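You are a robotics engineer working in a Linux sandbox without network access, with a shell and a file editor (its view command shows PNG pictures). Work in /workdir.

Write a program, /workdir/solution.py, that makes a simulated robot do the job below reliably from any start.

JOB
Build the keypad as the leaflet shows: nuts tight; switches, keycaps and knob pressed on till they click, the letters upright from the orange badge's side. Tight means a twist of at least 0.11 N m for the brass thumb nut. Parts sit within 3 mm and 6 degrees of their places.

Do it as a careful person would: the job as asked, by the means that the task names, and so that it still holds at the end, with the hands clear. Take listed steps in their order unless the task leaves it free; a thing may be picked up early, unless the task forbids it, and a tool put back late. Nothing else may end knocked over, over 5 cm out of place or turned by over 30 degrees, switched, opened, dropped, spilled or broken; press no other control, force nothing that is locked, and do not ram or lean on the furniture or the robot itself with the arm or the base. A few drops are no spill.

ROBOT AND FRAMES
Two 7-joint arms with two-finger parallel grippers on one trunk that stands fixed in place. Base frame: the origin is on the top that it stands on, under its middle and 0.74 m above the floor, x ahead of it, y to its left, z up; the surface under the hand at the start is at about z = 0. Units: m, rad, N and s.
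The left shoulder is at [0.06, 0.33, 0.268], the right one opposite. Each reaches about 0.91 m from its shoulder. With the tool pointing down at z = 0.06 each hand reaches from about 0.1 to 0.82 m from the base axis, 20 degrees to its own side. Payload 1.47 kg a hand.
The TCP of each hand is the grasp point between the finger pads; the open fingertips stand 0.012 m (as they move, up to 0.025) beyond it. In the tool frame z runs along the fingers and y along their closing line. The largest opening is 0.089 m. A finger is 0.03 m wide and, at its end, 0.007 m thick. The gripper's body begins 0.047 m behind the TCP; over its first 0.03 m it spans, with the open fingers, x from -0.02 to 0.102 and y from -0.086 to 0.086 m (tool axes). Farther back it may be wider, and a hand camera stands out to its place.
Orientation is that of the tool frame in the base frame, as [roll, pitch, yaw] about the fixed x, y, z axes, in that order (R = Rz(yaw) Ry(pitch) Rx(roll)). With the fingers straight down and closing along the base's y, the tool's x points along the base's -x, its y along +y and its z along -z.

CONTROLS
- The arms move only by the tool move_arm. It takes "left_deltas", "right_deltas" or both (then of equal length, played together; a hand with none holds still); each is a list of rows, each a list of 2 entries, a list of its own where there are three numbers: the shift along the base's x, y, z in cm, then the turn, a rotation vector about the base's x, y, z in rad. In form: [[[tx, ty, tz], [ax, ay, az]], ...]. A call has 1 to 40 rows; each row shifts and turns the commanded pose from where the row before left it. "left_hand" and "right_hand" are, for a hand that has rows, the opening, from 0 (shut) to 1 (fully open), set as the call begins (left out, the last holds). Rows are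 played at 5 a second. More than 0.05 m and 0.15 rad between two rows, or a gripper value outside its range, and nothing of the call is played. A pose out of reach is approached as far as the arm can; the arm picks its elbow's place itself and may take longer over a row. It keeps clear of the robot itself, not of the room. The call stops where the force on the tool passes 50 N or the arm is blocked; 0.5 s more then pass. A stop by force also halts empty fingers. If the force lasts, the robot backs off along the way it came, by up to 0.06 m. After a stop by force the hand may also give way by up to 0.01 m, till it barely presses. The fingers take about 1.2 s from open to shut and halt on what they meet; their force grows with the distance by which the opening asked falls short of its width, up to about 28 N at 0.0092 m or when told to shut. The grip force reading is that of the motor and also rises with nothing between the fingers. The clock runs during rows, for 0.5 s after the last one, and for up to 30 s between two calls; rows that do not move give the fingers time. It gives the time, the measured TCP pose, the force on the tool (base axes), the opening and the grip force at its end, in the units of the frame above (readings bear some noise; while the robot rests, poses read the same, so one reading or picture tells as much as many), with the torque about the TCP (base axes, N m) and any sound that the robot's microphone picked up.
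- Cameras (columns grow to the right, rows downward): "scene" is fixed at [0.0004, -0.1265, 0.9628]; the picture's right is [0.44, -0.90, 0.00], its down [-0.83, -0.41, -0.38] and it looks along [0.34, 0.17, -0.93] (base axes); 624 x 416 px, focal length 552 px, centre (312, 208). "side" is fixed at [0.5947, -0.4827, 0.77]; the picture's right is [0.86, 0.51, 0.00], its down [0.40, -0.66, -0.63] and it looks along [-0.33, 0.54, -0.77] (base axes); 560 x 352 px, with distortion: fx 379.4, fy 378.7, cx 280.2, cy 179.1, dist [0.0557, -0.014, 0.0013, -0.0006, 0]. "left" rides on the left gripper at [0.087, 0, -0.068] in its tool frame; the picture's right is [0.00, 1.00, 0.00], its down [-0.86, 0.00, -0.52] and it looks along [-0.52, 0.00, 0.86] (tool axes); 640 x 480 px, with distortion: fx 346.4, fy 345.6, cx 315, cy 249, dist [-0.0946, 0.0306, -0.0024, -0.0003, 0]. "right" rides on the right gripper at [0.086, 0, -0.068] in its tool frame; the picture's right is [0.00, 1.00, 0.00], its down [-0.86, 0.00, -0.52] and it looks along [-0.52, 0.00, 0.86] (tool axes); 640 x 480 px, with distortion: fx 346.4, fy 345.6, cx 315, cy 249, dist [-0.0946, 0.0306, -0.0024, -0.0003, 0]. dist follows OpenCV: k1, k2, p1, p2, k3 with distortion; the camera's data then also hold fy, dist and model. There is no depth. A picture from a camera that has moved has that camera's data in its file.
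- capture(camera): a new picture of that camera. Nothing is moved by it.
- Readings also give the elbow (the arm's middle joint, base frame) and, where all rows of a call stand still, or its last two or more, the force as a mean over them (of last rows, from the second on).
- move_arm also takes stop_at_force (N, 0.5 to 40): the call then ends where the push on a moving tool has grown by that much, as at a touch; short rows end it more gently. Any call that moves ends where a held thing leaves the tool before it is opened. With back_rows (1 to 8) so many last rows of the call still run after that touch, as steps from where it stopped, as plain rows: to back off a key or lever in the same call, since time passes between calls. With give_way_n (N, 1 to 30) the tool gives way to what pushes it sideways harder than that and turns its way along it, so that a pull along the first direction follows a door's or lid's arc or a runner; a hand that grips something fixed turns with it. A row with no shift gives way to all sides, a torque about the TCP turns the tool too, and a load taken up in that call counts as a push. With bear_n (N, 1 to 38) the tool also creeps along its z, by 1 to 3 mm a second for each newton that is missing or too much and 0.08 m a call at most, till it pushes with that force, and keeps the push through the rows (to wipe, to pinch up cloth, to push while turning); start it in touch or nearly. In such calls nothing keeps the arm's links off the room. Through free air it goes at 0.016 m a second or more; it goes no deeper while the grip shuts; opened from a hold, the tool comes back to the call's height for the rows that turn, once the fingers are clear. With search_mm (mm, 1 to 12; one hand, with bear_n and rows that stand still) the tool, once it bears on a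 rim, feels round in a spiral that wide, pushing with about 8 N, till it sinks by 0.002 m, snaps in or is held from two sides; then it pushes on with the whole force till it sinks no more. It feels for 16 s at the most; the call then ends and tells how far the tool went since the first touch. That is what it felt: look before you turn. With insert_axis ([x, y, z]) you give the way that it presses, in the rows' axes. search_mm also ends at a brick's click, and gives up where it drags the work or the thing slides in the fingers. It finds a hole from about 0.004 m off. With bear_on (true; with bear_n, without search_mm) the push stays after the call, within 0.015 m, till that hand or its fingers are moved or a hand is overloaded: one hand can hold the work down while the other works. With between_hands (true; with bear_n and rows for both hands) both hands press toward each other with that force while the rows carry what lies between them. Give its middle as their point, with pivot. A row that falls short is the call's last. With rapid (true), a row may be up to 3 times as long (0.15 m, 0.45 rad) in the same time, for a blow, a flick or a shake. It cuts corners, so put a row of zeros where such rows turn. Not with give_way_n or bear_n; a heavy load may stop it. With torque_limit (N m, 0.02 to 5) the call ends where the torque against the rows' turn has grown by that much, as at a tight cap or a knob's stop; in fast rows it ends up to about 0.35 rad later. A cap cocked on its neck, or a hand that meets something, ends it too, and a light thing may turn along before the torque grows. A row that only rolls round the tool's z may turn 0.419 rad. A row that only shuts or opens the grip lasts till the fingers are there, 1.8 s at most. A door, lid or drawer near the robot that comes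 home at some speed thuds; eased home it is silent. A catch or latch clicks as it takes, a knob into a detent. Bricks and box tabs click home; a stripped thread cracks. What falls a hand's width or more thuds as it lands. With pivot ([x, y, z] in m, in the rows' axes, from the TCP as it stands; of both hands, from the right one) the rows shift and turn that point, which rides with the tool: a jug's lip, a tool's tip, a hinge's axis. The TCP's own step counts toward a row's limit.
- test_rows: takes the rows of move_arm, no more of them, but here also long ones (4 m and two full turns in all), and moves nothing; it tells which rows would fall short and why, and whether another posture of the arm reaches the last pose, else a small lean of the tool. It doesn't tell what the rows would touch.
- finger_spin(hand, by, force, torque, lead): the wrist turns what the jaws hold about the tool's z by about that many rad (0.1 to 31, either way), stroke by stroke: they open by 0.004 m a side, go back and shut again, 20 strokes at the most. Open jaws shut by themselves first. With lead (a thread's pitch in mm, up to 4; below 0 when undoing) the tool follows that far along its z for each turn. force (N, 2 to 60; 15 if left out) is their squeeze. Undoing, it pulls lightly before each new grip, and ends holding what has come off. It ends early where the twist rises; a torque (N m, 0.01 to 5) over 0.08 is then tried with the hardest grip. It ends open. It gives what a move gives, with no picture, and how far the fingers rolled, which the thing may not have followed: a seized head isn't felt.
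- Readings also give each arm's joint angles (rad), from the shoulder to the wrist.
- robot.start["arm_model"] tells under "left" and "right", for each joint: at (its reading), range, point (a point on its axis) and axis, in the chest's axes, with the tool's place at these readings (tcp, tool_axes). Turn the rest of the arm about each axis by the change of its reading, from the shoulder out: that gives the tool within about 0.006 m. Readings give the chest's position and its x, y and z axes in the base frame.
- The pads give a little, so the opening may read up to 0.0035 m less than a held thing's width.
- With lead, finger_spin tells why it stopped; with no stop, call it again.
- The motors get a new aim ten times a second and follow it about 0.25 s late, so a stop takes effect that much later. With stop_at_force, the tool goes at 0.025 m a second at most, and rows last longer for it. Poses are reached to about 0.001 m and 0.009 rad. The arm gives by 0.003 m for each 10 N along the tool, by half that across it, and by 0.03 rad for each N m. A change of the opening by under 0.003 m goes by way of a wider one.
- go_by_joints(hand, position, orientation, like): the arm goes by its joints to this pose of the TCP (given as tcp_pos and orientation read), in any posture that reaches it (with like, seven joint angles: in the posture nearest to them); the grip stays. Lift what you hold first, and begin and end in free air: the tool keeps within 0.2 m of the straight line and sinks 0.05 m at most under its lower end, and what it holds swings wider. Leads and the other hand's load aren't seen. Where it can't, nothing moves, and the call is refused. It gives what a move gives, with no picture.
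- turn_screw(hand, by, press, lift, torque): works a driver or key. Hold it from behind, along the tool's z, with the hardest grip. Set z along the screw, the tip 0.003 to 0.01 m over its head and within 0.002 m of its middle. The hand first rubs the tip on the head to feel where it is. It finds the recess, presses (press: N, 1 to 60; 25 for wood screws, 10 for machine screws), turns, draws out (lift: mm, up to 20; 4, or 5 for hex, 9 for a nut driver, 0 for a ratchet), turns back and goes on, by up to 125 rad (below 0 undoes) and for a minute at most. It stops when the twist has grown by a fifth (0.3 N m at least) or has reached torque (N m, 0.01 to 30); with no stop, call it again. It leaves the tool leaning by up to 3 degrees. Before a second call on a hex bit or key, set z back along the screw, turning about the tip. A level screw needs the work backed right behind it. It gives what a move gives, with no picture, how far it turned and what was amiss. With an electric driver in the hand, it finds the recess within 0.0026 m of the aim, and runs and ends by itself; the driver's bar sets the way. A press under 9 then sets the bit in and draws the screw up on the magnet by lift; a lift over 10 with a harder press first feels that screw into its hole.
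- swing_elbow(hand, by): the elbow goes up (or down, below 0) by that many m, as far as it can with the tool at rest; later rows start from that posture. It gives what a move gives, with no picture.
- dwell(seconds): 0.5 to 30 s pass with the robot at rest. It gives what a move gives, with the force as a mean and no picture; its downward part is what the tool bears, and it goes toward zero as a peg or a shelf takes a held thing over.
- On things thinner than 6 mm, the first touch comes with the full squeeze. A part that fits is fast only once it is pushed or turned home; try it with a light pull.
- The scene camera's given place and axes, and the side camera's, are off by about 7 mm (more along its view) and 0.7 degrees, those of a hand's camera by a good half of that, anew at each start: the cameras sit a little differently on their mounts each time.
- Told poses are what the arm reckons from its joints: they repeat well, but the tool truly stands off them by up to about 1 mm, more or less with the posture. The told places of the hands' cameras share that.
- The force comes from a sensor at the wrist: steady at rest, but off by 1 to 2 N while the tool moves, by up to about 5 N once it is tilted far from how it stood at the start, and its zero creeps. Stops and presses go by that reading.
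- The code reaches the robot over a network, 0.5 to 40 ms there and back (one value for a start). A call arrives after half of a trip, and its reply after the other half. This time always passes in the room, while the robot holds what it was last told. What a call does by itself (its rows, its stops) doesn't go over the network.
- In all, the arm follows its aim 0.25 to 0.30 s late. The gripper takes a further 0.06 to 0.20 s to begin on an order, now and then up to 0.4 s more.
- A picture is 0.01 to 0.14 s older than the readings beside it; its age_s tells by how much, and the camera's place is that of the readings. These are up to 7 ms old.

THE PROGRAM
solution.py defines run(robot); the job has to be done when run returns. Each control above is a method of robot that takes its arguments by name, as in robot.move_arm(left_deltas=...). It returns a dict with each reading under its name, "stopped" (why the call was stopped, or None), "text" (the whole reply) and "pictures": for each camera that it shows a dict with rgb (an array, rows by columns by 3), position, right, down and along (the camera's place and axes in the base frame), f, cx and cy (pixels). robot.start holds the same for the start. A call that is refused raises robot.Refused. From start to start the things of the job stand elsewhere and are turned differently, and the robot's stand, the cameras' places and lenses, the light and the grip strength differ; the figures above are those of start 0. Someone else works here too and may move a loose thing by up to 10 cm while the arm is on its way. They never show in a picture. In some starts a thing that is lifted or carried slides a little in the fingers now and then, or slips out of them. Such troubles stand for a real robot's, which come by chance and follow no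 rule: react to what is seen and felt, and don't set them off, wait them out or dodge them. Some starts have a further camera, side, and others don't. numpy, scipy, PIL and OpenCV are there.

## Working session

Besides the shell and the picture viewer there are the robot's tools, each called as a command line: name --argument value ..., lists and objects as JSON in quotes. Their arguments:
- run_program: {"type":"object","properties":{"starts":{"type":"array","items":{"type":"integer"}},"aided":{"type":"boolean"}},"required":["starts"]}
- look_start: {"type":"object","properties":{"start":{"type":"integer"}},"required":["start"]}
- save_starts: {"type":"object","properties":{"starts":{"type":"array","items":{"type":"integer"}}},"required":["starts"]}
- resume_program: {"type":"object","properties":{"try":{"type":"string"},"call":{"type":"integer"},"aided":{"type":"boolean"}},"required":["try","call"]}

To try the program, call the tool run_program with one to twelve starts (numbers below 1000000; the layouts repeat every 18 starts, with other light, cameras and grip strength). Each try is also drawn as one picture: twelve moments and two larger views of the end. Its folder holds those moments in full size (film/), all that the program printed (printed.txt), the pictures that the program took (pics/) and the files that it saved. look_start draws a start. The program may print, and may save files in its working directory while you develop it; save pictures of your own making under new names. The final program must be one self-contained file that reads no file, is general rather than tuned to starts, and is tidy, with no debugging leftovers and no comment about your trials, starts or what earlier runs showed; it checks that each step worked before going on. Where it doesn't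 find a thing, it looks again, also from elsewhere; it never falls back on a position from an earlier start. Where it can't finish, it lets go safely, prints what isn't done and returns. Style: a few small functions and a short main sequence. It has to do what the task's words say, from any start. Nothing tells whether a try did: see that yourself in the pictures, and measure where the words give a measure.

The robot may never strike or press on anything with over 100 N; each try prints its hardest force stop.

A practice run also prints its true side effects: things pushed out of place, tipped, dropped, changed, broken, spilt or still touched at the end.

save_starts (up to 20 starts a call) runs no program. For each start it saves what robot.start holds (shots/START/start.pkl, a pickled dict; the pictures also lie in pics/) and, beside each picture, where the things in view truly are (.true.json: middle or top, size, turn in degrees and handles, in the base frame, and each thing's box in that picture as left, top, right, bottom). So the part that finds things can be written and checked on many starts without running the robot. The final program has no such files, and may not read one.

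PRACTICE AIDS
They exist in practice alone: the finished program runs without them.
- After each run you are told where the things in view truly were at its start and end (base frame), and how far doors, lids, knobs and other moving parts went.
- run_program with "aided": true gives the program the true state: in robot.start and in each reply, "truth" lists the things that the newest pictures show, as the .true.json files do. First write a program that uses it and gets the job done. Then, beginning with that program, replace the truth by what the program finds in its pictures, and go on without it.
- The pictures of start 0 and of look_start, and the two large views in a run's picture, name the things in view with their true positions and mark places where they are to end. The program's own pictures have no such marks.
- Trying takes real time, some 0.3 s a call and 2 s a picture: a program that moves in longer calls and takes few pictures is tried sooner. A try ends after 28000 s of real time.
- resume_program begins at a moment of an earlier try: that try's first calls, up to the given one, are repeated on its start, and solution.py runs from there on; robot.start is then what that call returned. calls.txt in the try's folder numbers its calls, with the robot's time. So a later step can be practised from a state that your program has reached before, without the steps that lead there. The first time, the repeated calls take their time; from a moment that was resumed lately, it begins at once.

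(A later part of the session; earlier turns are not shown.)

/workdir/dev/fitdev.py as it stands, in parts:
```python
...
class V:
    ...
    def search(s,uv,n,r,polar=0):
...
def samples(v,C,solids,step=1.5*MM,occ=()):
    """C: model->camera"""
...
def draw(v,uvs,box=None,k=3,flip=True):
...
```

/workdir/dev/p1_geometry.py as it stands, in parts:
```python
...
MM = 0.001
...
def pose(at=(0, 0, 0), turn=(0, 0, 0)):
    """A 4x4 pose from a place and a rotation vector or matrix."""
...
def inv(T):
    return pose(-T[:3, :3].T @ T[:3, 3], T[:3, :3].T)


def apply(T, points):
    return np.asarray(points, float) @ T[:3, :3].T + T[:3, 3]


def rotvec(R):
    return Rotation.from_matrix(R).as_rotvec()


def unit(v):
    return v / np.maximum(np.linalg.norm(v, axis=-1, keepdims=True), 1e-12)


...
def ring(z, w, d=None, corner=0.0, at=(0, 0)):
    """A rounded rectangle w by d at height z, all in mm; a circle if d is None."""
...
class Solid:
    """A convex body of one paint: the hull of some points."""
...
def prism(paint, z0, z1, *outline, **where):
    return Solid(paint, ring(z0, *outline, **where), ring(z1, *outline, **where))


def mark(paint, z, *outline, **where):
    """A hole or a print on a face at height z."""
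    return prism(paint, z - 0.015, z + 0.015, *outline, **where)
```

View /workdir/tmp/a.png

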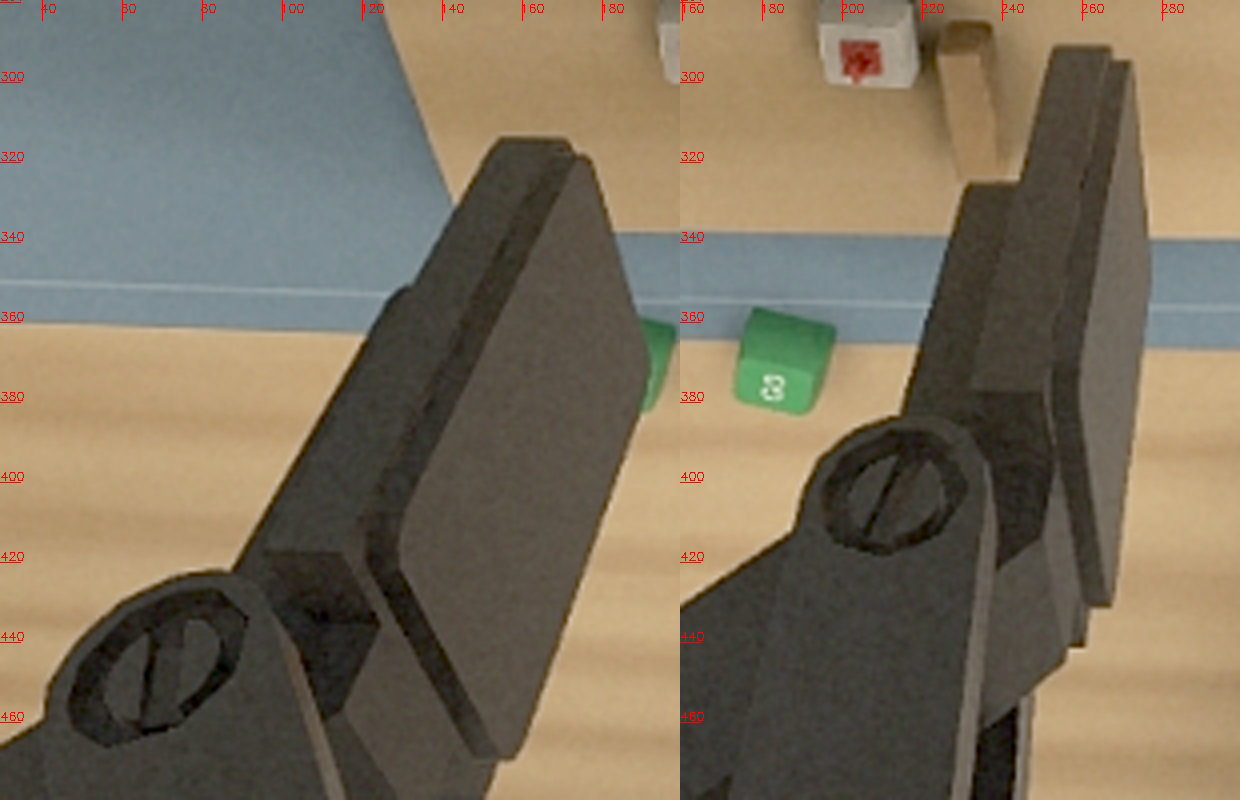

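```bash
cd /workdir/dev; cat >> fitdev.py <<'E'

def segs(so,eye):
    facing = np.einsum('ijk,ik->ij', so.sides, eye - so.ends[:, 0]) > 0
    return so.ends[(facing.sum(1) == 1) | (facing.all(1) & so.sharp)]
def und(v,uv):
    p=v.p
    return cv2.undistortPointsIter(uv.reshape(-1,1,2),np.array([[p['f'],0,p['cx']],[0,p['fy'],p['cy']],[0,0,1]]),np.array(p['dist']),None,None,(3,20,1e-9)).reshape(-1,2)*346
def dist_to(C,so,pts,n):
    E=apply(C,segs(so,inv(C)[:3,3])); E=E[...,:2]/E[...,2:]*346
    a=E[:,0]; d=E[:,1]-a; L2=np.maximum((d*d).sum(1),1e-9)
    nn=unit(np.c_[d[:,1],-d[:,0]]); cs=n@nn.T
    rel=pts[:,None]-a; t=np.clip((rel*d).sum(2)/L2,0,1)
    dd=np.linalg.norm(rel-t[...,None]*d,axis=2)+5*(1-np.abs(cs))
    i=dd.argmin(1); k=np.arange(len(i))
    return (rel[k,i]*nn[i]).sum(1)*np.sign(cs[k,i])
def shapefit(par,sig,scene,radii,step=1.5*MM,gmin=12,select=None,verbose=True):
    """scene(par)-> list of (view, C, solids, occ). par: dict of floats; sig: dict of prior sigmas."""
    names=list(sig); x0=np.array([par[k] for k in names],float); x=x0.copy(); S=np.array([sig[k] for k in names],float)
    mk=lambda x:{**par,**dict(zip(names,x))}
    for r in radii:
        obs=[]
        for v,C,so,occ in scene(mk(x)):
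            P,uv,n,K=samples(v,C,so,step,occ)
            if len(P)<2: obs.append((np.zeros((0,2)),np.zeros((0,2)),K[:0],np.zeros(0),uv[:0],v)); continue
            off,g=v.search(uv,n,r); ok=g>gmin*0.4
            if select is not None: ok&=select(v,P,uv,n,K,off)
            obs.append((und(v,(uv+off[:,None]*n))[ok],n[ok],K[ok],np.clip(g[ok]/gmin,0,1)**2,uv[ok],v))
        def res(x):
            out=[]
            for (v,C,so,occ),(pts,n,K,w,_,_) in zip(scene(mk(x)),obs):
                e=np.zeros(len(pts))
                for k in np.unique(K): e[K==k]=dist_to(C,so[k],pts[K==k],n[K==k])
                out.append(e)
            return np.concatenate(out)
        R=res(x); W=np.concatenate([o[3] for o in obs])
        J=np.stack([np.clip(res(x+0.02*np.eye(len(x))[k])-R,-0.4,0.4)/0.02 for k in range(len(x))],1)
        dx=np.zeros(len(x))
        for it in range(10):
            e=R+J@dx; w=W/(1+(e/(0.25*r))**2)**2/0.7**2
            H=J.T@(J*w[:,None])+np.diag(1/S**2)
            dx=np.linalg.solve(H,-J.T@(w*R)-(x-x0)/S**2)
        x=x+dx
    sd=np.sqrt(np.diag(np.linalg.inv(H)))
    if verbose: print('res',np.median(np.abs(e)).round(3),len(e),' '.join(f'{k}={a:.2f}({b:.2f})' for k,a,b in zip(names,x,sd) if not k.startswith('_')))
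    return mk(x),obs
E
cat > cal3.py <<'E'
from fitdev import *
import functools
M=pickle.load(open('/workdir/tmp/mounts.pkl','rb'))
Vs={s:[V(l) for l in pickle.load(open(f'/workdir/runs/003_start{s}/log.pkl','rb')) if l['tag']=='finger'] for s in (0,16)}
for s in Vs: Vs[s]=[Vs[s][i] for i in (0,1,2,4,6)]
SW=np.array([[1,0,0],[0,0,1],[0,1,0.]])
@functools.lru_cache(500)
def plate(y0,y1,w,ztip,zend,c):
    return Solid('k',np.vstack([ring(y,w,ztip-zend,c,at=(0,(ztip+zend)/2)) for y in (y0,y1)])@SW)
@functools.lru_cache(500)
def knuckle(w,y,z,d):
    return Solid('k',np.vstack([ring(x,d,at=(y,z)) for x in (-w/2,w/2)])[:,[2,0,1]])
def finger(p):
    return [plate(p['y0'],p['tp'],p['wp'],p['zp'],p['lp'],p['rp']),plate(p['tp'],p['tb'],p['wb'],0,-42,p['rb']),plate(p['tb'],p['tr'],p['wr'],p['zr'],-50,0.5),knuckle(p['wk'],p['yk'],p['zk'],p['dk'])]
par=dict(y0=0,tp=2,wp=30,zp=-1,lp=-39,rp=3,tb=6,wb=32,rb=3,tr=11,wr=16,zr=-5,wk=30,yk=11,zk=-42,dk=12,L=55,c=-9,z0=24.5)
sig={k:2 for k in par}; sig['L']=10; sig['c']=5; sig['y0']=0.5; sig['wr']=5
for s in Vs:
    for k in range(6): par[f'c{s}_{k}']=0; sig[f'c{s}_{k}']=0.25 if k<3 else 1.0
def scene(p):
    out=[]
    for s in Vs:
        m=M[s]@pose(np.array([p[f'c{s}_{k}'] for k in range(3)])*MM,np.array([p[f'c{s}_{k}'] for k in range(3,6)])*MM)
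        for v in Vs[s]:
            w=v.w*500; z=p['z0']-p['L']+np.sqrt(p['L']**2-(w+p['c'])**2)
            for a in (0,np.pi):
                out.append((v,inv(m)@pose(turn=a*Z)@pose([0,w*MM,z*MM]),finger(p),()))
    return out
def select(v,P,uv,n,K,off):
    g=v.img.mean(2); s=lambda d:cv2.remap(g,*(uv+(off+d)[:,None]*n).astype(np.float32).T[:,None],cv2.INTER_LINEAR)[0]
    a,b=s(-3),s(3)
    return (np.minimum(a,b)<55)&(np.maximum(a,b)>75)
par,obs=shapefit(par,sig,scene,(8,6,5,4,3,2,2),select=select)
pickle.dump(par,open('/workdir/tmp/finger.pkl','wb'))
ims=[]
for v in (Vs[0][0],Vs[0][3],Vs[16][0],Vs[16][3]):
    uv=[samples(v,C,so)[1] for vv,C,so,_ in scene(par) if vv is v]
    x0=int(uv[1][:,0].max())
    ims.append(draw(v,uv,(x0-150,270,x0+10,480),k=2,flip=False))
cv2.imwrite('/workdir/tmp/a.png',np.hstack(ims))
E
time python3 cal3.py
```

```text
res 0.207 1300 y0=0.03(0.01) tp=2.22(0.05) wp=28.31(0.21) zp=-0.42(0.13) lp=-37.11(0.16) rp=1.31(0.37) tb=7.01(0.05) wb=32.30(0.19) rb=2.38(0.21) tr=6.46(0.05) wr=35.31(0.15) zr=-5.00(2.00) wk=27.04(0.33) yk=10.96(0.06) zk=-44.92(0.13) dk=11.97(0.12) L=56.38(0.76) c=-8.54(0.29) z0=23.89(0.19) c0_0=-0.09(0.01) c0_1=0.47(0.09) c0_2=-0.06(0.14) c0_3=-0.69(0.73) c0_4=-1.28(0.05) c0_5=1.58(0.26) c16_0=-0.20(0.04) c16_1=0.15(0.12) c16_2=0.46(0.15) c16_3=-0.13(0.81) c16_4=-0.83(0.08) c16_5=-0.02(0.50)
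real	0m3.377s
user	0m4.190s
sys	0m0.116s
```

View /workdir/tmp/a.png

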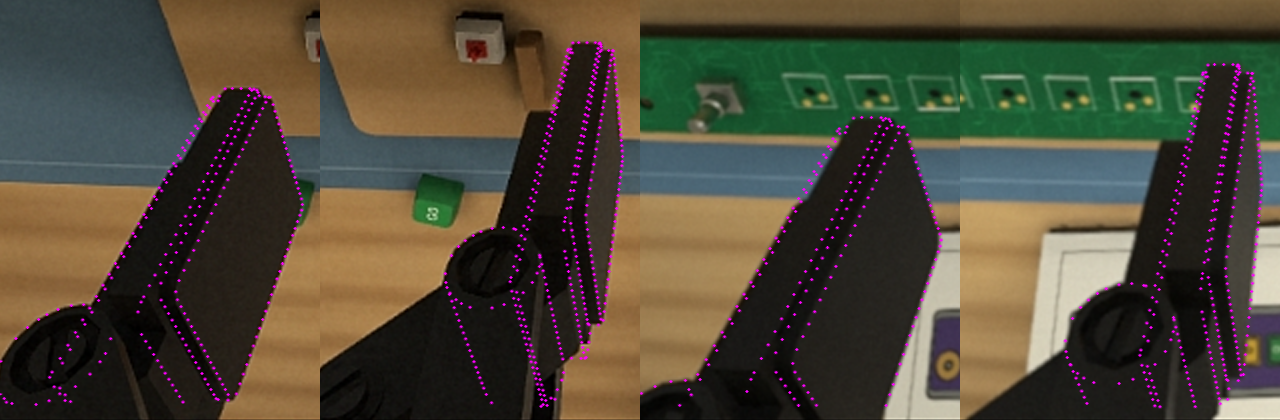

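```bash
cd /workdir/dev; python3 - <<'E'
import re
s=open('cal3.py').read()
s=s.replace("""def finger(p):
    return [plate(p['y0'],p['tp'],p['wp'],p['zp'],p['lp'],p['rp']),plate(p['tp'],p['tb'],p['wb'],0,-42,p['rb']),plate(p['tb'],p['tr'],p['wr'],p['zr'],-50,0.5),knuckle(p['wk'],p['yk'],p['zk'],p['dk'])]
par=dict(y0=0,tp=2,wp=30,zp=-1,lp=-39,rp=3,tb=6,wb=32,rb=3,tr=11,wr=16,zr=-5,wk=30,yk=11,zk=-42,dk=12,L=55,c=-9,z0=24.5)""",
"""@functools.lru_cache(500)
def wedge(y0,y1,y2,w,ztip,zend,c):
    a=ring(y0,w,ztip-zend,c,at=(0,(ztip+zend)/2))@SW; b=a.copy()
    b[:,1]=(y1+(y2-y1)*(a[:,2]/MM-ztip)/(zend-ztip))*MM
    return Solid('k',a,b)
def finger(p):
    return [plate(p['y0'],p['tp'],p['wp'],p['zp'],p['lp'],p['rp']),wedge(p['tp'],p['tb'],p['tb2'],p['wb'],0,-38,p['rb']),wedge(5,p['tr'],p['tr2'],p['wr'],p['zr'],-45,0.3),knuckle(p['wk'],p['yk'],p['zk'],p['dk'])]
par=dict(y0=0,tp=2,wp=29,zp=-1,lp=-37,rp=2,tb=6.3,tb2=8,wb=32,rb=2,tr=13,tr2=14,wr=14,zr=-11,wk=27,yk=11,zk=-45,dk=12,L=55,c=-9,z0=24)""")
s=s.replace("(8,6,5,4,3,2,2)","(8,6,5,5,4,4,3,3,2,2)")
open('cal3.py','w').write(s)
E
time python3 cal3.py
```

```text
res 0.211 1521 y0=-0.00(0.02) tp=2.00(0.06) wp=27.58(0.24) zp=-1.04(0.11) lp=-37.13(0.16) rp=0.06(0.44) tb=6.69(0.08) tb2=8.35(0.12) wb=32.66(0.32) rb=3.07(0.25) tr=13.83(0.05) tr2=13.96(0.07) wr=16.90(0.28) zr=-11.10(0.16) wk=27.64(0.33) yk=10.95(0.06) zk=-45.42(0.11) dk=11.93(0.13) L=56.32(0.70) c=-8.62(0.26) z0=24.38(0.22) c0_0=-0.15(0.01) c0_1=0.28(0.14) c0_2=-0.12(0.17) c0_3=-0.84(0.88) c0_4=-0.77(0.06) c0_5=1.80(0.27) c16_0=-0.23(0.03) c16_1=-0.02(0.14) c16_2=0.27(0.17) c16_3=0.09(0.90) c16_4=-0.36(0.29) c16_5=0.78(0.41)
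real	0m5.295s
user	0m6.060s
sys	0m0.103s
```

View /workdir/tmp/a.png

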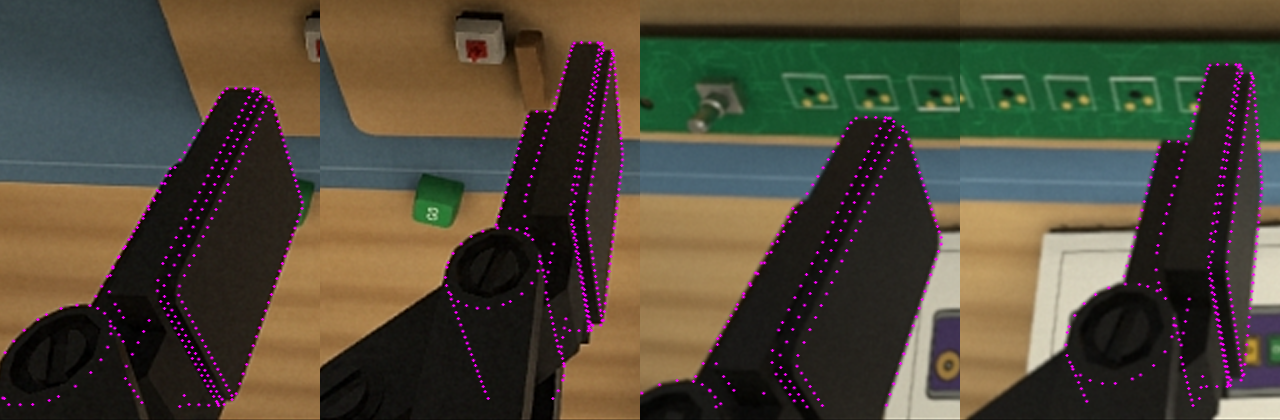

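```bash
cd /workdir; cat > dev/kin0.py <<'E'
DOWN = np.diag([-1., 1., -1.])
def hand_pose(at, yaw=0.0, pitch=0.0):
    return pose(at, yaw * Z) @ pose(turn=DOWN) @ pose(turn=pitch * Y)
class Chain:
    def __init__(self, start, side):
        model = start['arm_model'][side]
        self.at, self.range = np.array(model['at']), np.array(model['range'])
        self.points = np.array(model['point']) + start['chest position']
        self.axes = unit(np.array(model['axis']))
        self.tool = pose(np.array(model['tcp']) + start['chest position'], Rotation.from_matrix(np.array(model['tool_axes']).T).as_matrix())
    def place(self, q):
        T, points, axes = np.eye(4), [], []
        for point, axis, angle in zip(self.points, self.axes, q - self.at):
            points.append(apply(T, point)); axes.append(T[:3, :3] @ axis)
            step = pose(turn=axis * angle); step[:3, 3] = point - step[:3, :3] @ point
            T = T @ step
        return T @ self.tool, np.array(points), np.array(axes)
    def solve(self, T, swivel):
        sense = self.axes[0][2]
        out = T[:3, 3] - 0.2 * T[:3, 2] - self.points[0]
        q = np.array([sense * np.arctan2(out[1], out[0]), 0, swivel, 1.5, 0, 1.5, 0])
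        return q
E
cat > dev/t.py <<'E'
from p1_geometry import *
import pickle
exec(open('kin0.py').read())
np.set_printoptions(precision=3, suppress=True, linewidth=200)
for s in (0,3):
  st=pickle.load(open(f'../shots/{s}/start.pkl','rb'))
  for h in ('left','right'):
    c=Chain(st,h)
    T,p,a=c.place(np.zeros(7)); print(h,T[:3].round(3).tolist()); print(np.c_[p,a])
L=pickle.load(open('../runs/004_start0/log.pkl','rb'))
c=Chain(pickle.load(open(f'../shots/0/start.pkl','rb')),'right')
for l in L[::4]:
    T,p,a=c.place(np.array(l['read']['right_joint angles'])); print((T[:3,3]-l['read']['right_tcp_pos'])*1e3,(p[3]-l['read']['right_elbow'])*1e3)
E
cd dev; python3 t.py
```

```text
left [[-1.0, 0.0, -0.0, -0.041], [-0.0, -1.0, -0.0, 0.33], [-0.0, -0.0, 1.0, 1.15]]
[[ 0.06   0.33   0.268  0.     0.    -1.   ]
 [ 0.06   0.33   0.268 -0.     1.     0.   ]
 [ 0.06   0.33   0.561  0.    -0.    -1.   ]
 [ 0.113  0.33   0.561 -0.     1.    -0.   ]
 [ 0.035  0.33   0.903 -0.    -0.    -1.   ]
 [ 0.035  0.33   0.903 -0.     1.    -0.   ]
 [-0.041  0.33   1.     0.     0.    -1.   ]]
right [[-1.0, 0.0, -0.0, -0.041], [-0.0, -1.0, 0.0, -0.33], [-0.0, 0.0, 1.0, 1.15]]
[[ 0.06  -0.33   0.268  0.     0.     1.   ]
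 [ 0.06  -0.33   0.268 -0.     1.     0.   ]
 [ 0.06  -0.33   0.561  0.     0.     1.   ]
 [ 0.113 -0.33   0.561 -0.     1.    -0.   ]
 [ 0.035 -0.33   0.903 -0.     0.     1.   ]
 [ 0.035 -0.33   0.903 -0.     1.    -0.   ]
 [-0.041 -0.33   1.    -0.     0.     1.   ]]
left [[-1.0, 0.0, 0.0, -0.041], [-0.0, -1.0, 0.0, 0.33], [0.0, 0.0, 1.0, 1.15]]
[[ 0.06   0.33   0.268  0.     0.    -1.   ]
 [ 0.06   0.33   0.268 -0.     1.     0.   ]
 [ 0.06   0.33   0.561 -0.    -0.    -1.   ]
 [ 0.113  0.33   0.561 -0.     1.    -0.   ]
 [ 0.035  0.33   0.903 -0.    -0.    -1.   ]
 [ 0.035  0.33   0.903 -0.     1.    -0.   ]
 [-0.041  0.33   1.    -0.    -0.    -1.   ]]
right [[-1.0, -0.0, 0.0, -0.041], [0.0, -1.0, 0.0, -0.33], [0.0, 0.0, 1.0, 1.15]]
[[ 0.06  -0.33   0.268  0.     0.     1.   ]
 [ 0.06  -0.33   0.268 -0.     1.     0.   ]
 [ 0.06  -0.33   0.561  0.     0.     1.   ]
 [ 0.113 -0.33   0.561  0.     1.    -0.   ]
 [ 0.035 -0.33   0.904 -0.     0.     1.   ]
 [ 0.035 -0.33   0.904  0.     1.    -0.   ]
 [-0.041 -0.33   1.     0.     0.     1.   ]]
[-0.547  0.123 -0.869] [-0.12   0.244 -0.032]
[-0.184  0.734 -0.272] [ 0.671  0.045 -0.494]
[0.787 0.254 0.197] [ 0.303 -0.549 -0.652]
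[0.426 0.311 0.346] [ 0.146  0.396 -0.364]
[ 0.562  0.453 -0.061] [ 0.478  0.595 -0.162]
[ 0.436  0.272 -0.062] [0.213 0.019 0.244]
[-0.031  0.596  0.157] [-0.184  0.518 -0.053]
[ 0.048  0.461 -0.289] [-0.064  0.474 -0.239]
```

```bash
cd /workdir; cat > dev/m0.py <<'E'
import pickle, sys, time
np.set_printoptions(precision=3, suppress=True, linewidth=200)
DOWN = np.diag([-1., 1., -1.])
MOUNT = pose([0.0866, 0, -0.0677], np.array([[0,1,0],[-0.856,0,-0.517],[-0.517,0,0.856]]).T)
def hand_pose(at, yaw=0.0, pitch=0.0):
    return pose(at, yaw * Z) @ pose(turn=DOWN) @ pose(turn=pitch * Y)
class Chain:
    def __init__(self, start, side):
        model = start['arm_model'][side]
        self.at, self.range = np.array(model['at']), np.array(model['range'])
        self.points = np.array(model['point']) + start['chest position']
        self.axes = unit(np.array(model['axis']))
        self.tool = pose(np.array(model['tcp']) + start['chest position'], Rotation.from_matrix(np.array(model['tool_axes']).T).as_matrix())
    def place(self, q):
        T, points, axes = np.eye(4), [], []
        for point, axis, angle in zip(self.points, self.axes, q - self.at):
            points.append(apply(T, point)); axes.append(T[:3, :3] @ axis)
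            step = pose(turn=axis * angle); step[:3, 3] = point - step[:3, :3] @ point
            T = T @ step
        return T @ self.tool, np.array(points), np.array(axes)
    def solve(self, T, swivel):
        out = T[:3, 3] - 0.2 * T[:3, 2] - self.points[0]
        q = np.array([self.axes[0][2] * np.arctan2(out[1], out[0]), 0, swivel, 2.0, 0, 1.14, 0])
        now, _, axes = self.place(q)
        q[6] = np.arctan2(np.cross(now[:3, 0], T[:3, 0]) @ axes[6], now[:3, 0] @ T[:3, 0])
        for _ in range(40):
            now, points, axes = self.place(q)
            error = np.r_[T[:3, 3] - now[:3, 3], 0.3 * rotvec(T[:3, :3] @ now[:3, :3].T)]
            if np.linalg.norm(error) < 3e-4:
                q[[0, 4, 6]] = (q[[0, 4, 6]] + np.pi) % (2 * np.pi) - np.pi
                return q
            J = np.vstack([np.cross(axes, now[:3, 3] - points).T, 0.3 * axes.T]); J[:, 2] = 0
            step = J.T @ np.linalg.solve(J @ J.T + 1e-4 * np.eye(6), error)
            q = q + step / max(1, np.abs(step).max() / 0.5)
STILL=[[0,0,0],[0,0,0]]
class Dev:
    def __init__(s, robot):
        s.r=robot; s.last=robot.start; s.log=[]; s.ch={h:Chain(robot.start,h) for h in ('left','right')}
        s.goal={h:s.now(h) for h in s.ch}
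        sys.stdout=open('out.txt','w',buffering=1)
    def now(s,h): return pose(s.last[h+'_tcp_pos'],Rotation.from_euler('xyz',s.last[h+'_orientation']).as_matrix())
    def show(s,h,tag=''):
        r=s.last; n=s.now(h); g=s.goal[h]
        print(tag,h[0],n[:3,3]*1e3,'e',(n[:3,3]-g[:3,3])*1e3,(rotvec(n[:3,:3]@g[:3,:3].T)*1e3).round(0),'q',r[h+'_joint angles'],'F',r[h+'_force'],'T',r[h+'_ft_torque'],'w',r[h+'_width'],r[h+'_grasp_force'],'t',r['time_s'],r['stopped'] or '',[l for l in r['text'].split('\n') if not l.startswith(('left_','right_','chest','time','stopped','left joints','right joints'))])
    def travel(s,h,T,swivels=(0,0.4,-0.4,0.8,-0.8)):
        for sw in swivels:
            q=s.ch[h].solve(T,sw)
            if q is None or (q<s.ch[h].range[:,0]+0.1).any() or (q>s.ch[h].range[:,1]-0.1).any() or abs(s.ch[h].place(q)[1][3,1])>0.47: continue
            try:
                t=time.time()
                s.last=s.r.go_by_joints(hand=h,position=T[:3,3].tolist(),orientation=Rotation.from_matrix(T[:3,:3]).as_euler('xyz').tolist(),like=q.tolist())
            except s.r.Refused as e:
                print('refused',e); continue
            s.goal[h]=T.copy(); s.show(h,f'travel {time.time()-t:.1f} {q.round(2)}'); return True
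        print('no posture',h,T[:3,3]); return False
    def line(s,h,T,step=0.03,tail=0,**kw):
        g=s.goal[h]; d=T[:3,3]-g[:3,3]; w=rotvec(T[:3,:3]@g[:3,:3].T)
        n=int(max(1,np.ceil(np.linalg.norm(d)/step),np.ceil(np.linalg.norm(w)/0.14)))
        s.last=s.r.move_arm(**{h+'_deltas':[[(d*100/n).tolist(),(w/n).tolist()]]*n+[STILL]*tail},**kw)
        s.goal[h]=T.copy(); s.show(h,'line')
        if s.last['stopped']: s.goal[h]=s.now(h)
    def by(s,h,d,**kw): s.line(h,pose(np.array(d)*MM)@s.goal[h],**kw)
    def grip(s,h,w,**kw): s.line(h,s.goal[h],**{h+'_hand':float(np.clip(w/0.0889,0,1))},**kw)
    def cap(s,c,tag=''):
        r=s.r.capture(camera=c)
        s.log.append(dict(cam=c,tag=tag,pic=r['pictures'][c],truth=r.get('truth'),read={k:v for k,v in s.last.items() if k not in('pictures',)}))
        return s.log[-1]
    def aimpose(s,c,dist,yaw,elev):
        T=hand_pose([0,0,0],yaw,elev-0.543); C=T@MOUNT
        return pose(np.array(c)-dist*C[:3,2]-C[:3,3])@T
    def save(s): pickle.dump(s.log,open('log.pkl','wb'))
E
cat > dev/e3.py <<'E'
def run(robot):
    b=Dev(robot); h='right'
    b.travel('left',hand_pose([0.25,0.5,0.3],0.0))
    b.travel(h,hand_pose([0.3,0,0.12],-1.57))
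    for k in range(12): b.by(h,[0.25,0,0])
    for k in range(6): b.by(h,[-0.25,0,0])
    for k in range(6): b.by(h,[0,0,-0.25])
    print('from afar')
    for k in range(6):
        b.by(h,[0.2,0,10]); b.by(h,[0,0,-10],tail=k%2*3)
    print('short')
    b.by(h,[0,0,100]); b.line(h,hand_pose([0.3,0.55,0.22],-1.57)); b.by(h,[0,-100,0]); 
    b.goal[h]=b.now(h); b.by(h,[0,-200,0])
    for c,yaw,el,d in (([0.0,0,0.06],2.6,0.9,0.33),([0.0,0,0.2],2.2,1.2,0.4),([0.02,0,0.03],3.14,0.6,0.3),([0.06,-0.33,0.03],-2.4,0.9,0.35),([0.3,-0.7,0.1],-1.57,1.1,0.6)):
        if b.travel(h,b.aimpose(c,d,yaw,el)): b.cap(h,'stand')
    b.save()
E
cat dev/p1_geometry.py dev/m0.py dev/e3.py > solution.py
```

```text
(no output)
```

run_program --starts '[0]'

```text
start 0: the program ran to its end; ended at 50 s after 49 calls; force stops 0; side effects: none; picture: runs/005_start0/film.png
truly, at the start (base frame, m): keypad base middle [0.315, 0.05, 0.022], turned -90.0 degrees; foam strip middle [0.413, 0.12, 0.019], turned -90.0 degrees; keypad circuit board middle [0.234, -0.191, 0.018], turned 1.0 degrees; switch plate middle [0.335, 0.288, 0.02], turned 0.0 degrees; brass thumb nut middle [0.419, -0.02, 0.014], turned -96.0 degrees; brass thumb nut middle [0.263, 0.384, 0.006], turned 135.0 degrees; key switch middle [0.234, 0.054, 0.016], turned 123.0 degrees; key switch middle [0.269, 0.065, 0.016], turned 92.0 degrees; key switch middle [0.261, -0.139, 0.016], turned -160.0 degrees; key switch middle [0.397, -0.17, 0.016], turned 176.0 degrees; key switch middle [0.348, -0.081, 0.016], turned -16.0 degrees; red keycap middle [0.128, 0.092, 0.006], turned 30.0 degrees; green keycap middle [0.49, -0.207, 0.006], turned 161.0 degrees; yellow keycap middle [0.168, 0.017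, 0.006], turned -139.0 degrees; blue keycap middle [0.237, -0.011, 0.014], turned -90.0 degrees; white keycap middle [0.21, -0.142, 0.014], turned 117.0 degrees
truly, at the end (base frame, m): keypad base middle [0.315, 0.05, 0.022], turned -90.0 degrees; foam strip middle [0.413, 0.12, 0.019], turned -90.0 degrees; keypad circuit board middle [0.234, -0.191, 0.018], turned 1.0 degrees; switch plate middle [0.335, 0.288, 0.02], turned 0.0 degrees; brass thumb nut middle [0.419, -0.02, 0.014], turned -96.0 degrees; brass thumb nut middle [0.263, 0.384, 0.006], turned 135.0 degrees; key switch middle [0.234, 0.054, 0.016], turned 123.0 degrees; key switch middle [0.269, 0.065, 0.016], turned 92.0 degrees; key switch middle [0.261, -0.139, 0.016], turned -160.0 degrees; key switch middle [0.397, -0.17, 0.016], turned 176.0 degrees; key switch middle [0.348, -0.081, 0.016], turned -16.0 degrees; red keycap middle [0.128, 0.092, 0.006], turned 30.0 degrees; green keycap middle [0.49, -0.207, 0.006], turned 161.0 degrees; yellow keycap middle [0.168, 0.017, 0.006], turned -139.0 degrees; blue keycap middle [0.237, -0.011, 0.014], turned -90.0 degrees; white keycap middle [0.21, -0.142, 0.014], turned 117.0 degrees
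```

```bash
cd /workdir; d=$(ls -d runs/*_start0 | tail -1); echo $d; sed -e 's/ F \[.* t / t /' $d/out.txt | cut -c1-260; python3 -c "
import cv2, numpy as np, pickle,sys
L=pickle.load(open('$d/log.pkl','rb'))
f=[l['pic']['rgb'][::-1,::-1,::-1] for l in L]+[L[0]['pic']['rgb']*0]*6
cv2.imwrite('tmp/a.png',np.vstack([np.hstack(f[:3]),np.hstack(f[3:6])]))"
```

```text
runs/005_start0
travel 6.1 [-0.73 -0.79  0.    2.48 -0.    1.45  2.41] l [250.  500.2 299.8] e [ 0.   0.2 -0.2] [-2. -2.  2.] q [-0.761, -0.787, 0.019, 2.482, 0.017, 1.447, 2.395] t 6.4  []
travel 3.1 [ 0.94 -0.04  0.    2.43  0.    0.76 -0.63] r [299.9  -0.3 120.2] e [-0.1 -0.3  0.2] [-0.  0.  0.] q [0.97, -0.042, -0.028, 2.428, -0.002, 0.756, -0.63] t 9.2  []
line r [299.9  -0.3 120. ] e [-0.35 -0.3   0.  ] [ 0. -0.  2.] q [0.97, -0.04, -0.028, 2.428, 0.0, 0.756, -0.632] t 10.0  []
line r [300.   -0.2 120.1] e [-0.5 -0.2  0.1] [ 0. -0.  2.] q [0.97, -0.042, -0.028, 2.428, 0.0, 0.756, -0.632] t 10.8  []
line r [300.9   0.2 119.8] e [ 0.15  0.2  -0.2 ] [ 0. -0.  2.] q [0.97, -0.038, -0.03, 2.424, 0.0, 0.756, -0.634] t 11.5  []
line r [300.8   0.2 119.8] e [-0.2  0.2 -0.2] [ 0. -0.  2.] q [0.97, -0.038, -0.03, 2.424, 0.0, 0.756, -0.634] t 12.3  []
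line r [300.8   0.2 119.8] e [-0.45  0.2  -0.2 ] [ 0. -0.  2.] q [0.97, -0.038, -0.03, 2.424, 0.0, 0.756, -0.634] t 13.0  []
line r [300.8   0.2 119.8] e [-0.7  0.2 -0.2] [ 0. -0.  2.] q [0.97, -0.038, -0.03, 2.424, 0.0, 0.756, -0.634] t 13.8  []
line r [300.8   0.2 119.8] e [-0.95  0.2  -0.2 ] [ 0. -0.  2.] q [0.97, -0.038, -0.03, 2.424, 0.0, 0.756, -0.634] t 14.6  []
line r [302.1  -0.4 119.8] e [ 0.1 -0.4 -0.2] [ 0. -0.  2.] q [0.969, -0.037, -0.031, 2.423, 0.0, 0.756, -0.637] t 15.3  []
line r [302.   -0.3 119.8] e [-0.25 -0.3  -0.2 ] [ 0. -0.  2.] q [0.969, -0.037, -0.031, 2.423, 0.0, 0.756, -0.637] t 16.1  []
line r [302.   -0.3 119.8] e [-0.5 -0.3 -0.2] [ 0. -0.  2.] q [0.969, -0.037, -0.031, 2.423, 0.0, 0.756, -0.637] t 16.9  []
line r [302.   -0.3 119.8] e [-0.75 -0.3  -0.2 ] [ 0. -0.  2.] q [0.969, -0.037, -0.031, 2.423, 0.0, 0.756, -0.637] t 17.6  []
line r [302.   -0.3 119.8] e [-1.  -0.3 -0.2] [ 0. -0.  2.] q [0.969, -0.037, -0.031, 2.423, 0.0, 0.756, -0.637] t 18.4  []
line r [302.   -0.3 119.8] e [-0.75 -0.3  -0.2 ] [ 0. -0.  2.] q [0.969, -0.037, -0.031, 2.423, 0.0, 0.756, -0.637] t 19.1  []
line r [302.   -0.3 119.8] e [-0.5 -0.3 -0.2] [ 0. -0.  2.] q [0.969, -0.037, -0.031, 2.423, 0.0, 0.756, -0.637] t 19.9  []
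line r [302.   -0.3 119.8] e [-0.25 -0.3  -0.2 ] [ 0. -0.  2.] q [0.969, -0.037, -0.031, 2.423, 0.0, 0.756, -0.637] t 20.7  []
line r [302.   -0.3 119.8] e [ 0.  -0.3 -0.2] [ 0. -0.  2.] q [0.969, -0.037, -0.031, 2.423, 0.0, 0.756, -0.637] t 21.5  []
line r [302.   -0.3 119.8] e [ 0.25 -0.3  -0.2 ] [ 0. -0.  2.] q [0.969, -0.037, -0.031, 2.423, 0.0, 0.756, -0.637] t 22.2  []
line r [300.5   0.1 119.9] e [-1.   0.1 -0.1] [ 0. -0.  2.] q [0.97, -0.038, -0.028, 2.424, 0.0, 0.756, -0.634] t 23.0  []
line r [300.6  -0.  119.9] e [-0.9  -0.    0.15] [ 0. -0.  2.] q [0.969, -0.038, -0.03, 2.424, 0.0, 0.756, -0.634] t 23.8  []
line r [300.6  -0.  119.9] e [-0.9 -0.   0.4] [ 0. -0.  2.] q [0.969, -0.038, -0.03, 2.424, 0.0, 0.756, -0.634] t 24.5  []
line r [300.8   0.1 118.6] e [-0.7   0.1  -0.65] [ 0. -0.  2.] q [0.969, -0.035, -0.028, 2.424, 0.0, 0.752, -0.634] t 25.3  []
line r [300.8   0.1 118.7] e [-0.7  0.1 -0.3] [ 0. -0.  2.] q [0.969, -0.037, -0.028, 2.424, 0.0, 0.752, -0.634] t 26.1  []
line r [300.8   0.1 118.7] e [-0.7   0.1  -0.05] [ 0. -0.  2.] q [0.969, -0.037, -0.028, 2.424, 0.0, 0.752, -0.634] t 26.8  []
line r [300.6   0.3 117.6] e [-0.9  0.3 -0.9] [ 0. -0.  2.] q [0.969, -0.033, -0.028, 2.426, 0.0, 0.749, -0.634] t 27.6  []
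from afar
line r [301.2   0.1 128.4] e [-0.5  0.1 -0.1] [ 2. -0.  2.] q [0.967, -0.056, -0.028, 2.416, -0.002, 0.78, -0.634] t 28.4  []
line r [301.4  -0.1 118.2] e [-0.3 -0.1 -0.3] [ 0. -0.  2.] q [0.965, -0.033, -0.026, 2.424, 0.0, 0.75, -0.635] t 29.1  []
line r [301.7   0.1 128.6] e [-0.2  0.1  0.1] [ 2. -0.  2.] q [0.963, -0.054, -0.024, 2.414, -0.002, 0.782, -0.634] t 29.9  []
line r [301.8  -0.4 118.2] e [-0.1 -0.4 -0.3] [ 0. -0.  2.] q [0.962, -0.035, -0.024, 2.426, 0.0, 0.75, -0.635] t 31.2  []
line r [301.4   0.1 128.3] e [-0.7  0.1 -0.2] [ 2. -0.  2.] q [0.962, -0.054, -0.023, 2.414, -0.002, 0.782, -0.634] t 32.0  []
line r [302.1  -0.1 118.3] e [ 0.  -0.1 -0.2] [ 0. -0.  2.] q [0.958, -0.033, -0.021, 2.424, 0.0, 0.75, -0.635] t 32.8  []
line r [302.   -0.2 128. ] e [-0.3 -0.2 -0.5] [ 2. -0.  2.] q [0.958, -0.054, -0.019, 2.414, 0.0, 0.78, -0.637] t 33.5  []
line r [302.2  -0.2 117.8] e [-0.1 -0.2 -0.7] [ 0. -0.  2.] q [0.956, -0.033, -0.019, 2.424, 0.0, 0.749, -0.637] t 34.9  []
line r [302.4  -0.1 128.4] e [-0.1 -0.1 -0.1] [ 2. -0.  2.] q [0.955, -0.054, -0.017, 2.414, 0.0, 0.78, -0.637] t 35.7  []
line r [302.3   0.  118.1] e [-0.2  0.  -0.4] [ 0. -0.  2.] q [0.953, -0.031, -0.016, 2.423, 0.0, 0.75, -0.637] t 36.4  []
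line r [302.5   0.1 128.4] e [-0.2  0.1 -0.1] [ 2. -0.  2.] q [0.951, -0.054, -0.014, 2.412, 0.0, 0.78, -0.637] t 37.2  []
line r [301.8  -0.4 118. ] e [-0.9 -0.4 -0.5] [ 0. -0.  2.] q [0.951, -0.033, -0.012, 2.426, 0.0, 0.749, -0.637] t 38.6  []
short
line r [302.7  -0.4 218.7] e [ 0.  -0.4  0.2] [ 2. -2.  2.] q [0.935, -0.19, 0.0, 2.274, 0.0, 1.056, -0.639] t 39.9  []
line r [301.1 321.  218.6] e [   1.1 -229.    -1.4] [ 0. -0.  2.] q [1.197, 1.1, 0.096, 0.374, -0.086, 1.67, -0.342] t 43.1  ['right hand out of reach, approached as far as the arm can: row 12 (row 12: the arm is stretched; short by 0.026 m and 0.0 rad)']
line r [300.4 220.7 219. ] e [   0.4 -229.3   -1. ] [ 3. -1.  2.] q [1.089, 0.456, 0.089, 1.463, -0.04, 1.223, -0.391] t 44.6  []
line r [301.1  20.3 219.2] e [ 0.7 -0.4  0.2] [0. 0. 0.] q [0.929, -0.138, 0.037, 2.218, 0.009, 1.058, -0.613] t 46.6  []
refused it found no way there; nothing moved
refused it found no way there; nothing moved
refused it found no way there; nothing moved
refused it found no way there; nothing moved
refused it found no way there; nothing moved
no posture right [ 0.003 -0.002  0.291]
no posture right [-0.043  0.059  0.491]
travel 3.6 [ 1.55 -0.48  0.    2.51 -0.06  1.11  1.58] r [ 77.8  -0.5 223. ] e [ 0.184 -0.408  0.305] [2. 1. 4.] q [1.491, -0.48, 0.054, 2.51, -0.035, 1.107, 1.553] t 49.9  []
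no posture right [ 0.065 -0.325  0.28 ]
no posture right [ 0.3   -0.746  0.597]
```

```bash
cd /workdir; python3 -c "
import cv2, numpy as np, pickle,sys
L=pickle.load(open('runs/005_start0/log.pkl','rb'))
a=L[0]['pic']['rgb'][:,:,::-1]
b=pickle.load(open('shots/9/start.pkl','rb'))['pictures']['scene']['rgb'][:240,:320,::-1]
cv2.imwrite('tmp/a.png',np.hstack([a,cv2.resize(b,(640,480),interpolation=cv2.INTER_CUBIC)]))"
```

```text
(no output)
```

View /workdir/tmp/a.png

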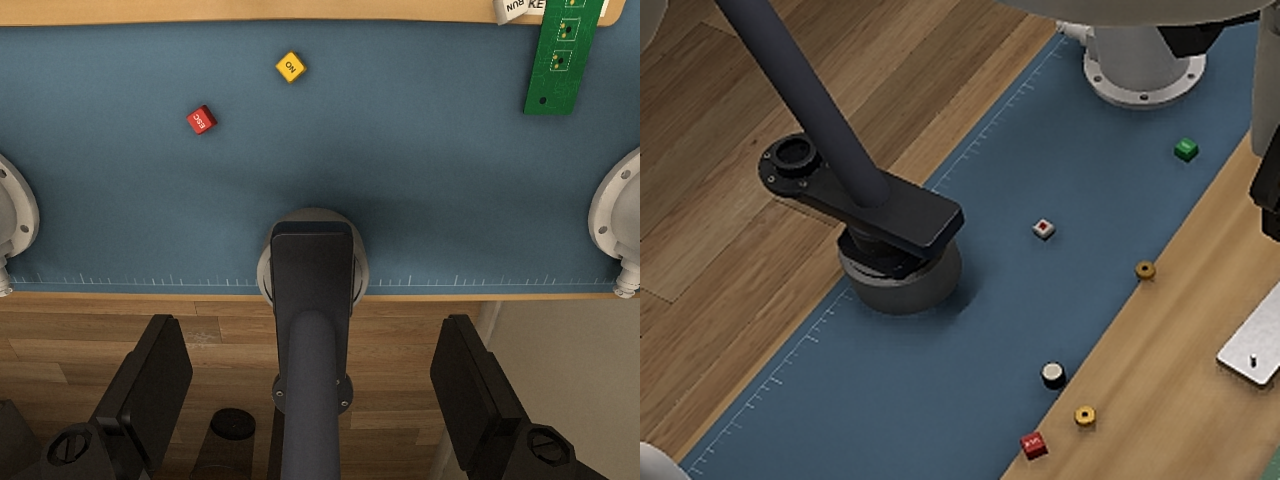

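```bash
cd /workdir/dev; cat > cal4.py <<'E'
from fitdev import *
M=pickle.load(open('/workdir/tmp/mounts.pkl','rb'))
L=pickle.load(open('/workdir/runs/004_start0/log.pkl','rb'))
L3=[l for l in pickle.load(open('/workdir/runs/003_start0/log.pkl','rb'))]
FING=[Solid('k',np.array([(x,s*y,z) for x in(-18,18) for y in (42,60) for z in (-50,15)])*MM) for s in(-1,1)]+[Solid('k',np.array([(x,s*y,z) for x in(-18,18) for y in (42,90) for z in (-70,-25)])*MM) for s in(-1,1)]
told=pose(np.array([86.595,-0.037,-67.592])*MM,np.array([[0.00262, -0.85607, -0.51685], [1.0, 0.00237, 0.00115], [0.00024, -0.51685, 0.85608]]))
def fit(ls,at,yaw,model,par,sig,radii=(5,4,3,2,2),step=1*MM,gmin=10,nu=0.3):
    Vs=[V(l) for l in ls]
    par=dict(par,x=0,y=0,z=0,a=0); sig=dict(sig,x=1,y=1,z=0.5,a=1)
    for i in range(len(Vs)):
        for k in range(3): par[f'_{i}{k}']=0; sig[f'_{i}{k}']=nu
    import functools
    keys=[k for k in par if not k.startswith('_') and k not in 'xyza']
    mk=functools.lru_cache(200)(lambda t:model(dict(zip(keys,t))))
    def scene(p):
        so=mk(tuple(p[k] for k in keys)); out=[]
        for i,v in enumerate(Vs):
            cam=pose(np.array([p[f'_{i}{k}'] for k in range(3)])*MM)@v.told@inv(told)@M[0]
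            out.append((v,inv(cam)@pose((np.array(at)+[p['x'],p['y'],p['z']])*MM,np.radians(yaw+p['a'])*Z),so,[(inv(M[0]),FING)]))
        return out
    par,obs=shapefit(par,sig,scene,radii,step,gmin)
    ims=[]
    for v,C,so,occ in scene(par):
        uv=samples(v,C,so,step*1.3,occ)[1]
        if len(uv)==0: continue
        c=(uv.max(0)+uv.min(0))/2; ims.append(draw(v,[uv],(c[0]-40,c[1]-40,c[0]+40,c[1]+40),k=4))
    return ims
S=lambda par,s=1:{k:s for k in par}
ims=[]
def switch(p): return [prism('k',0,p['h1'],p['w1'],p['w1']),prism('k',p['h1'],p['h2'],p['w2'],p['w2']),Solid('g',ring(p['h2'],p['w3'],p['w3'],1),ring(p['h3'],p['w4'],p['w4'],1),ring(p['h4'],p['w5'],p['w5'],1)),prism('r',p['h4'],p['h4']+0.6,p['w6'],p['w6']),prism('r',p['h4'],p['h5'],p['w7'],1.2),prism('r',p['h4'],p['h5'],1.2,p['w7'])]
p=dict(h1=5,w1=13.8,h2=5.8,w2=15.6,w3=15,h3=10.5,w4=13.5,h4=11.6,w5=11.5,w6=6.5,h5=16,w7=4)
ims+=fit([L[i] for i in (0,1,3,4)],(348,-81,8),-16,switch,p,S(p,0.7),(4,3,2.5,2,2,1.5))
def nut(p): return [prism('b',0,p['h1'],p['d1']),Solid('b',ring(p['h1'],p['d2']),ring(p['h2']-0.7,p['d2']),ring(p['h2'],p['d3'])),mark('k',p['h2'],p['d4'])]
p=dict(h1=3.5,d1=11,d2=16.5,h2=11,d3=15.5,d4=5)
ims+=fit(L[5:8],(419,-20,8),0,nut,p,S(p))
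def knob(p): return [Solid('k',ring(0,p['d0']),ring(p['h'],p['d'])),mark('s',p['h'],p['d2'])]
p=dict(d=18,d0=18,h=16,d2=15)
v=V(L[22]); cam=v.told@inv(told)@M[0]
ims+=[draw(v,[np.zeros((0,2))],(270,210,350,290),k=4)]
def cap(p): return [Solid('c',ring(0,p['w0'],p['w0'],p['c0']),ring(p['h1'],p['w1'],p['w1'],p['c1']),ring(p['h2'],p['w2'],p['w2'],p['c1']))]
p=dict(w0=18,c0=1.2,h1=6,w1=17,c1=1.5,h2=12,w2=14.5)
ims+=fit(L[8:12],(237,-11,8),-90,cap,p,S(p))
cv2.imwrite('/workdir/tmp/a.png',np.vstack([np.hstack(ims[i*4:i*4+4]) for i in range(3)]))
def base(p): return [prism('g',0,p['h'],p['l'],p['w'],p['c'])]+[Solid('g',ring(p['h'],p['d'],at=(s*p['sx'],p['sy'])),ring(p['t']-1,p['d'],at=(s*p['sx'],p['sy'])),ring(p['t'],p['d']-1.5,at=(s*p['sx'],p['sy']))) for s in (-1,1)]
p=dict(h=10,l=200,w=52,c=4,d=4.5,sx=89,sy=8,t=27)
i2=fit(L3[:11]+L[23:26]+L[:5],(315,50,8),-90,base,p,S(p),(6,5,4,3,2,2),2*MM)
def foam(p): return [prism('g',0,3,p['l'],p['w'],p['c'])]+[mark('k',3,p['d'],at=(s*p['sx'],p['sy'])) for s in (-1,1)]
p=dict(l=196,w=42,c=2,d=5.5,sx=89,sy=8)
fit(L3[:12]+L[5:8],(413,120,17),-90,foam,p,S(p),(6,5,4,3,2,2),2*MM)
def plate(p): return [prism('g',0,5,p['l'],p['w'],p['c'])]+[mark('k',5,p['d'],at=(s*p['sx'],p['sy'])) for s in (-1,1)]+[mark('k',5,p['q'],p['q'],at=(p['k0']+i*p['pitch'],p['ky'])) for i in range(5)]+[mark('k',5,p['qe'],p['qe'],at=(p['ex'],p['ey']))]
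p=dict(l=196,w=42,c=2,d=5.5,sx=89,sy=8,q=14,k0=-58,pitch=22,ky=0,qe=15,ex=59,ey=0)
fit(L3[:11]+L[26:],(335,288,17),0,plate,p,S(p),(5,4,3,2,2),2*MM)
def pcb(p): return [prism('g',0,1.6,p['l'],p['w'],p['c'])]+[mark('k',1.6,p['d'],at=(s*p['sx'],p['sy'])) for s in (-1,1)]+[prism('s',1.6,p['h1'],p['q'],p['q'],at=(p['ex'],0)),prism('s',p['h1'],p['h2'],p['d2'],at=(p['ex'],0)),prism('s',p['h2'],p['h3'],p['d3'],at=(p['ex'],0))]
p=dict(l=196,w=42,c=2,d=5.5,sx=89,sy=8,q=12,ex=59,h1=6,h2=10,d2=7,h3=20,d3=6)
fit(L[12:22]+L3[11:12],(234,-191,8),1,pcb,p,S(p),(5,4,3,2,2),2*MM)
E
time python3 cal4.py
```

```text
res 0.098 978 h1=4.80(0.05) w1=13.77(0.06) h2=4.91(0.04) w2=14.63(0.05) w3=14.71(0.07) h3=9.40(0.08) w4=14.19(0.08) h4=10.66(0.04) w5=12.40(0.05) w6=6.48(0.04) h5=15.35(0.08) w7=3.69(0.09) x=-0.12(0.02) y=0.13(0.01) z=0.21(0.03) a=0.41(0.04)
res 0.126 500 h1=2.99(0.32) d1=10.75(0.56) d2=17.83(0.05) h2=10.28(0.31) d3=16.06(0.06) d4=5.62(0.07) x=0.04(0.03) y=0.39(0.06) z=-0.15(0.31) a=-0.21(0.85)
res 0.081 523 w0=18.10(0.11) c0=1.22(0.28) h1=8.56(0.29) w1=17.55(0.10) c1=1.72(0.19) h2=12.04(0.07) w2=15.23(0.06) x=-0.37(0.06) y=0.41(0.03) z=-0.52(0.21) a=-0.44(0.18)
res 0.198 5818 h=10.69(0.04) l=199.74(0.09) w=50.84(0.03) c=4.27(0.10) d=4.73(0.04) sx=87.50(0.04) sy=7.00(0.03) t=25.72(0.07) x=-0.23(0.02) y=0.79(0.05) z=0.07(0.09) a=0.10(0.01)
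res 0.106 2296 l=196.32(0.03) w=42.08(0.04) c=3.14(0.07) d=5.49(0.07) sx=87.07(0.05) sy=7.06(0.06) x=0.37(0.05) y=0.61(0.04) z=-0.88(0.07) a=0.03(0.02)
res 0.11 5060 l=196.46(0.14) w=42.17(0.09) c=3.64(0.19) d=5.00(0.19) sx=87.26(0.14) sy=7.06(0.15) q=13.82(0.08) k0=-58.11(0.09) pitch=21.07(0.03) ky=-0.05(0.10) qe=14.71(0.14) ex=55.27(0.10) ey=0.02(0.13) x=-0.49(0.11) y=1.24(0.18) z=-1.30(0.11) a=-0.07(0.04)
res 0.106 3028 l=195.87(0.11) w=42.03(0.02) c=3.15(0.16) d=3.01(0.29) sx=89.54(0.19) sy=7.87(0.18) q=11.77(0.03) ex=58.67(0.07) h1=6.40(0.10) h2=12.85(0.15) d2=6.17(0.09) h3=21.07(0.15) d3=5.79(0.10) x=-0.36(0.08) y=0.20(0.01) z=-0.14(0.04) a=0.46(0.01)
real	0m21.759s
user	0m22.220s
sys	0m0.381s
```

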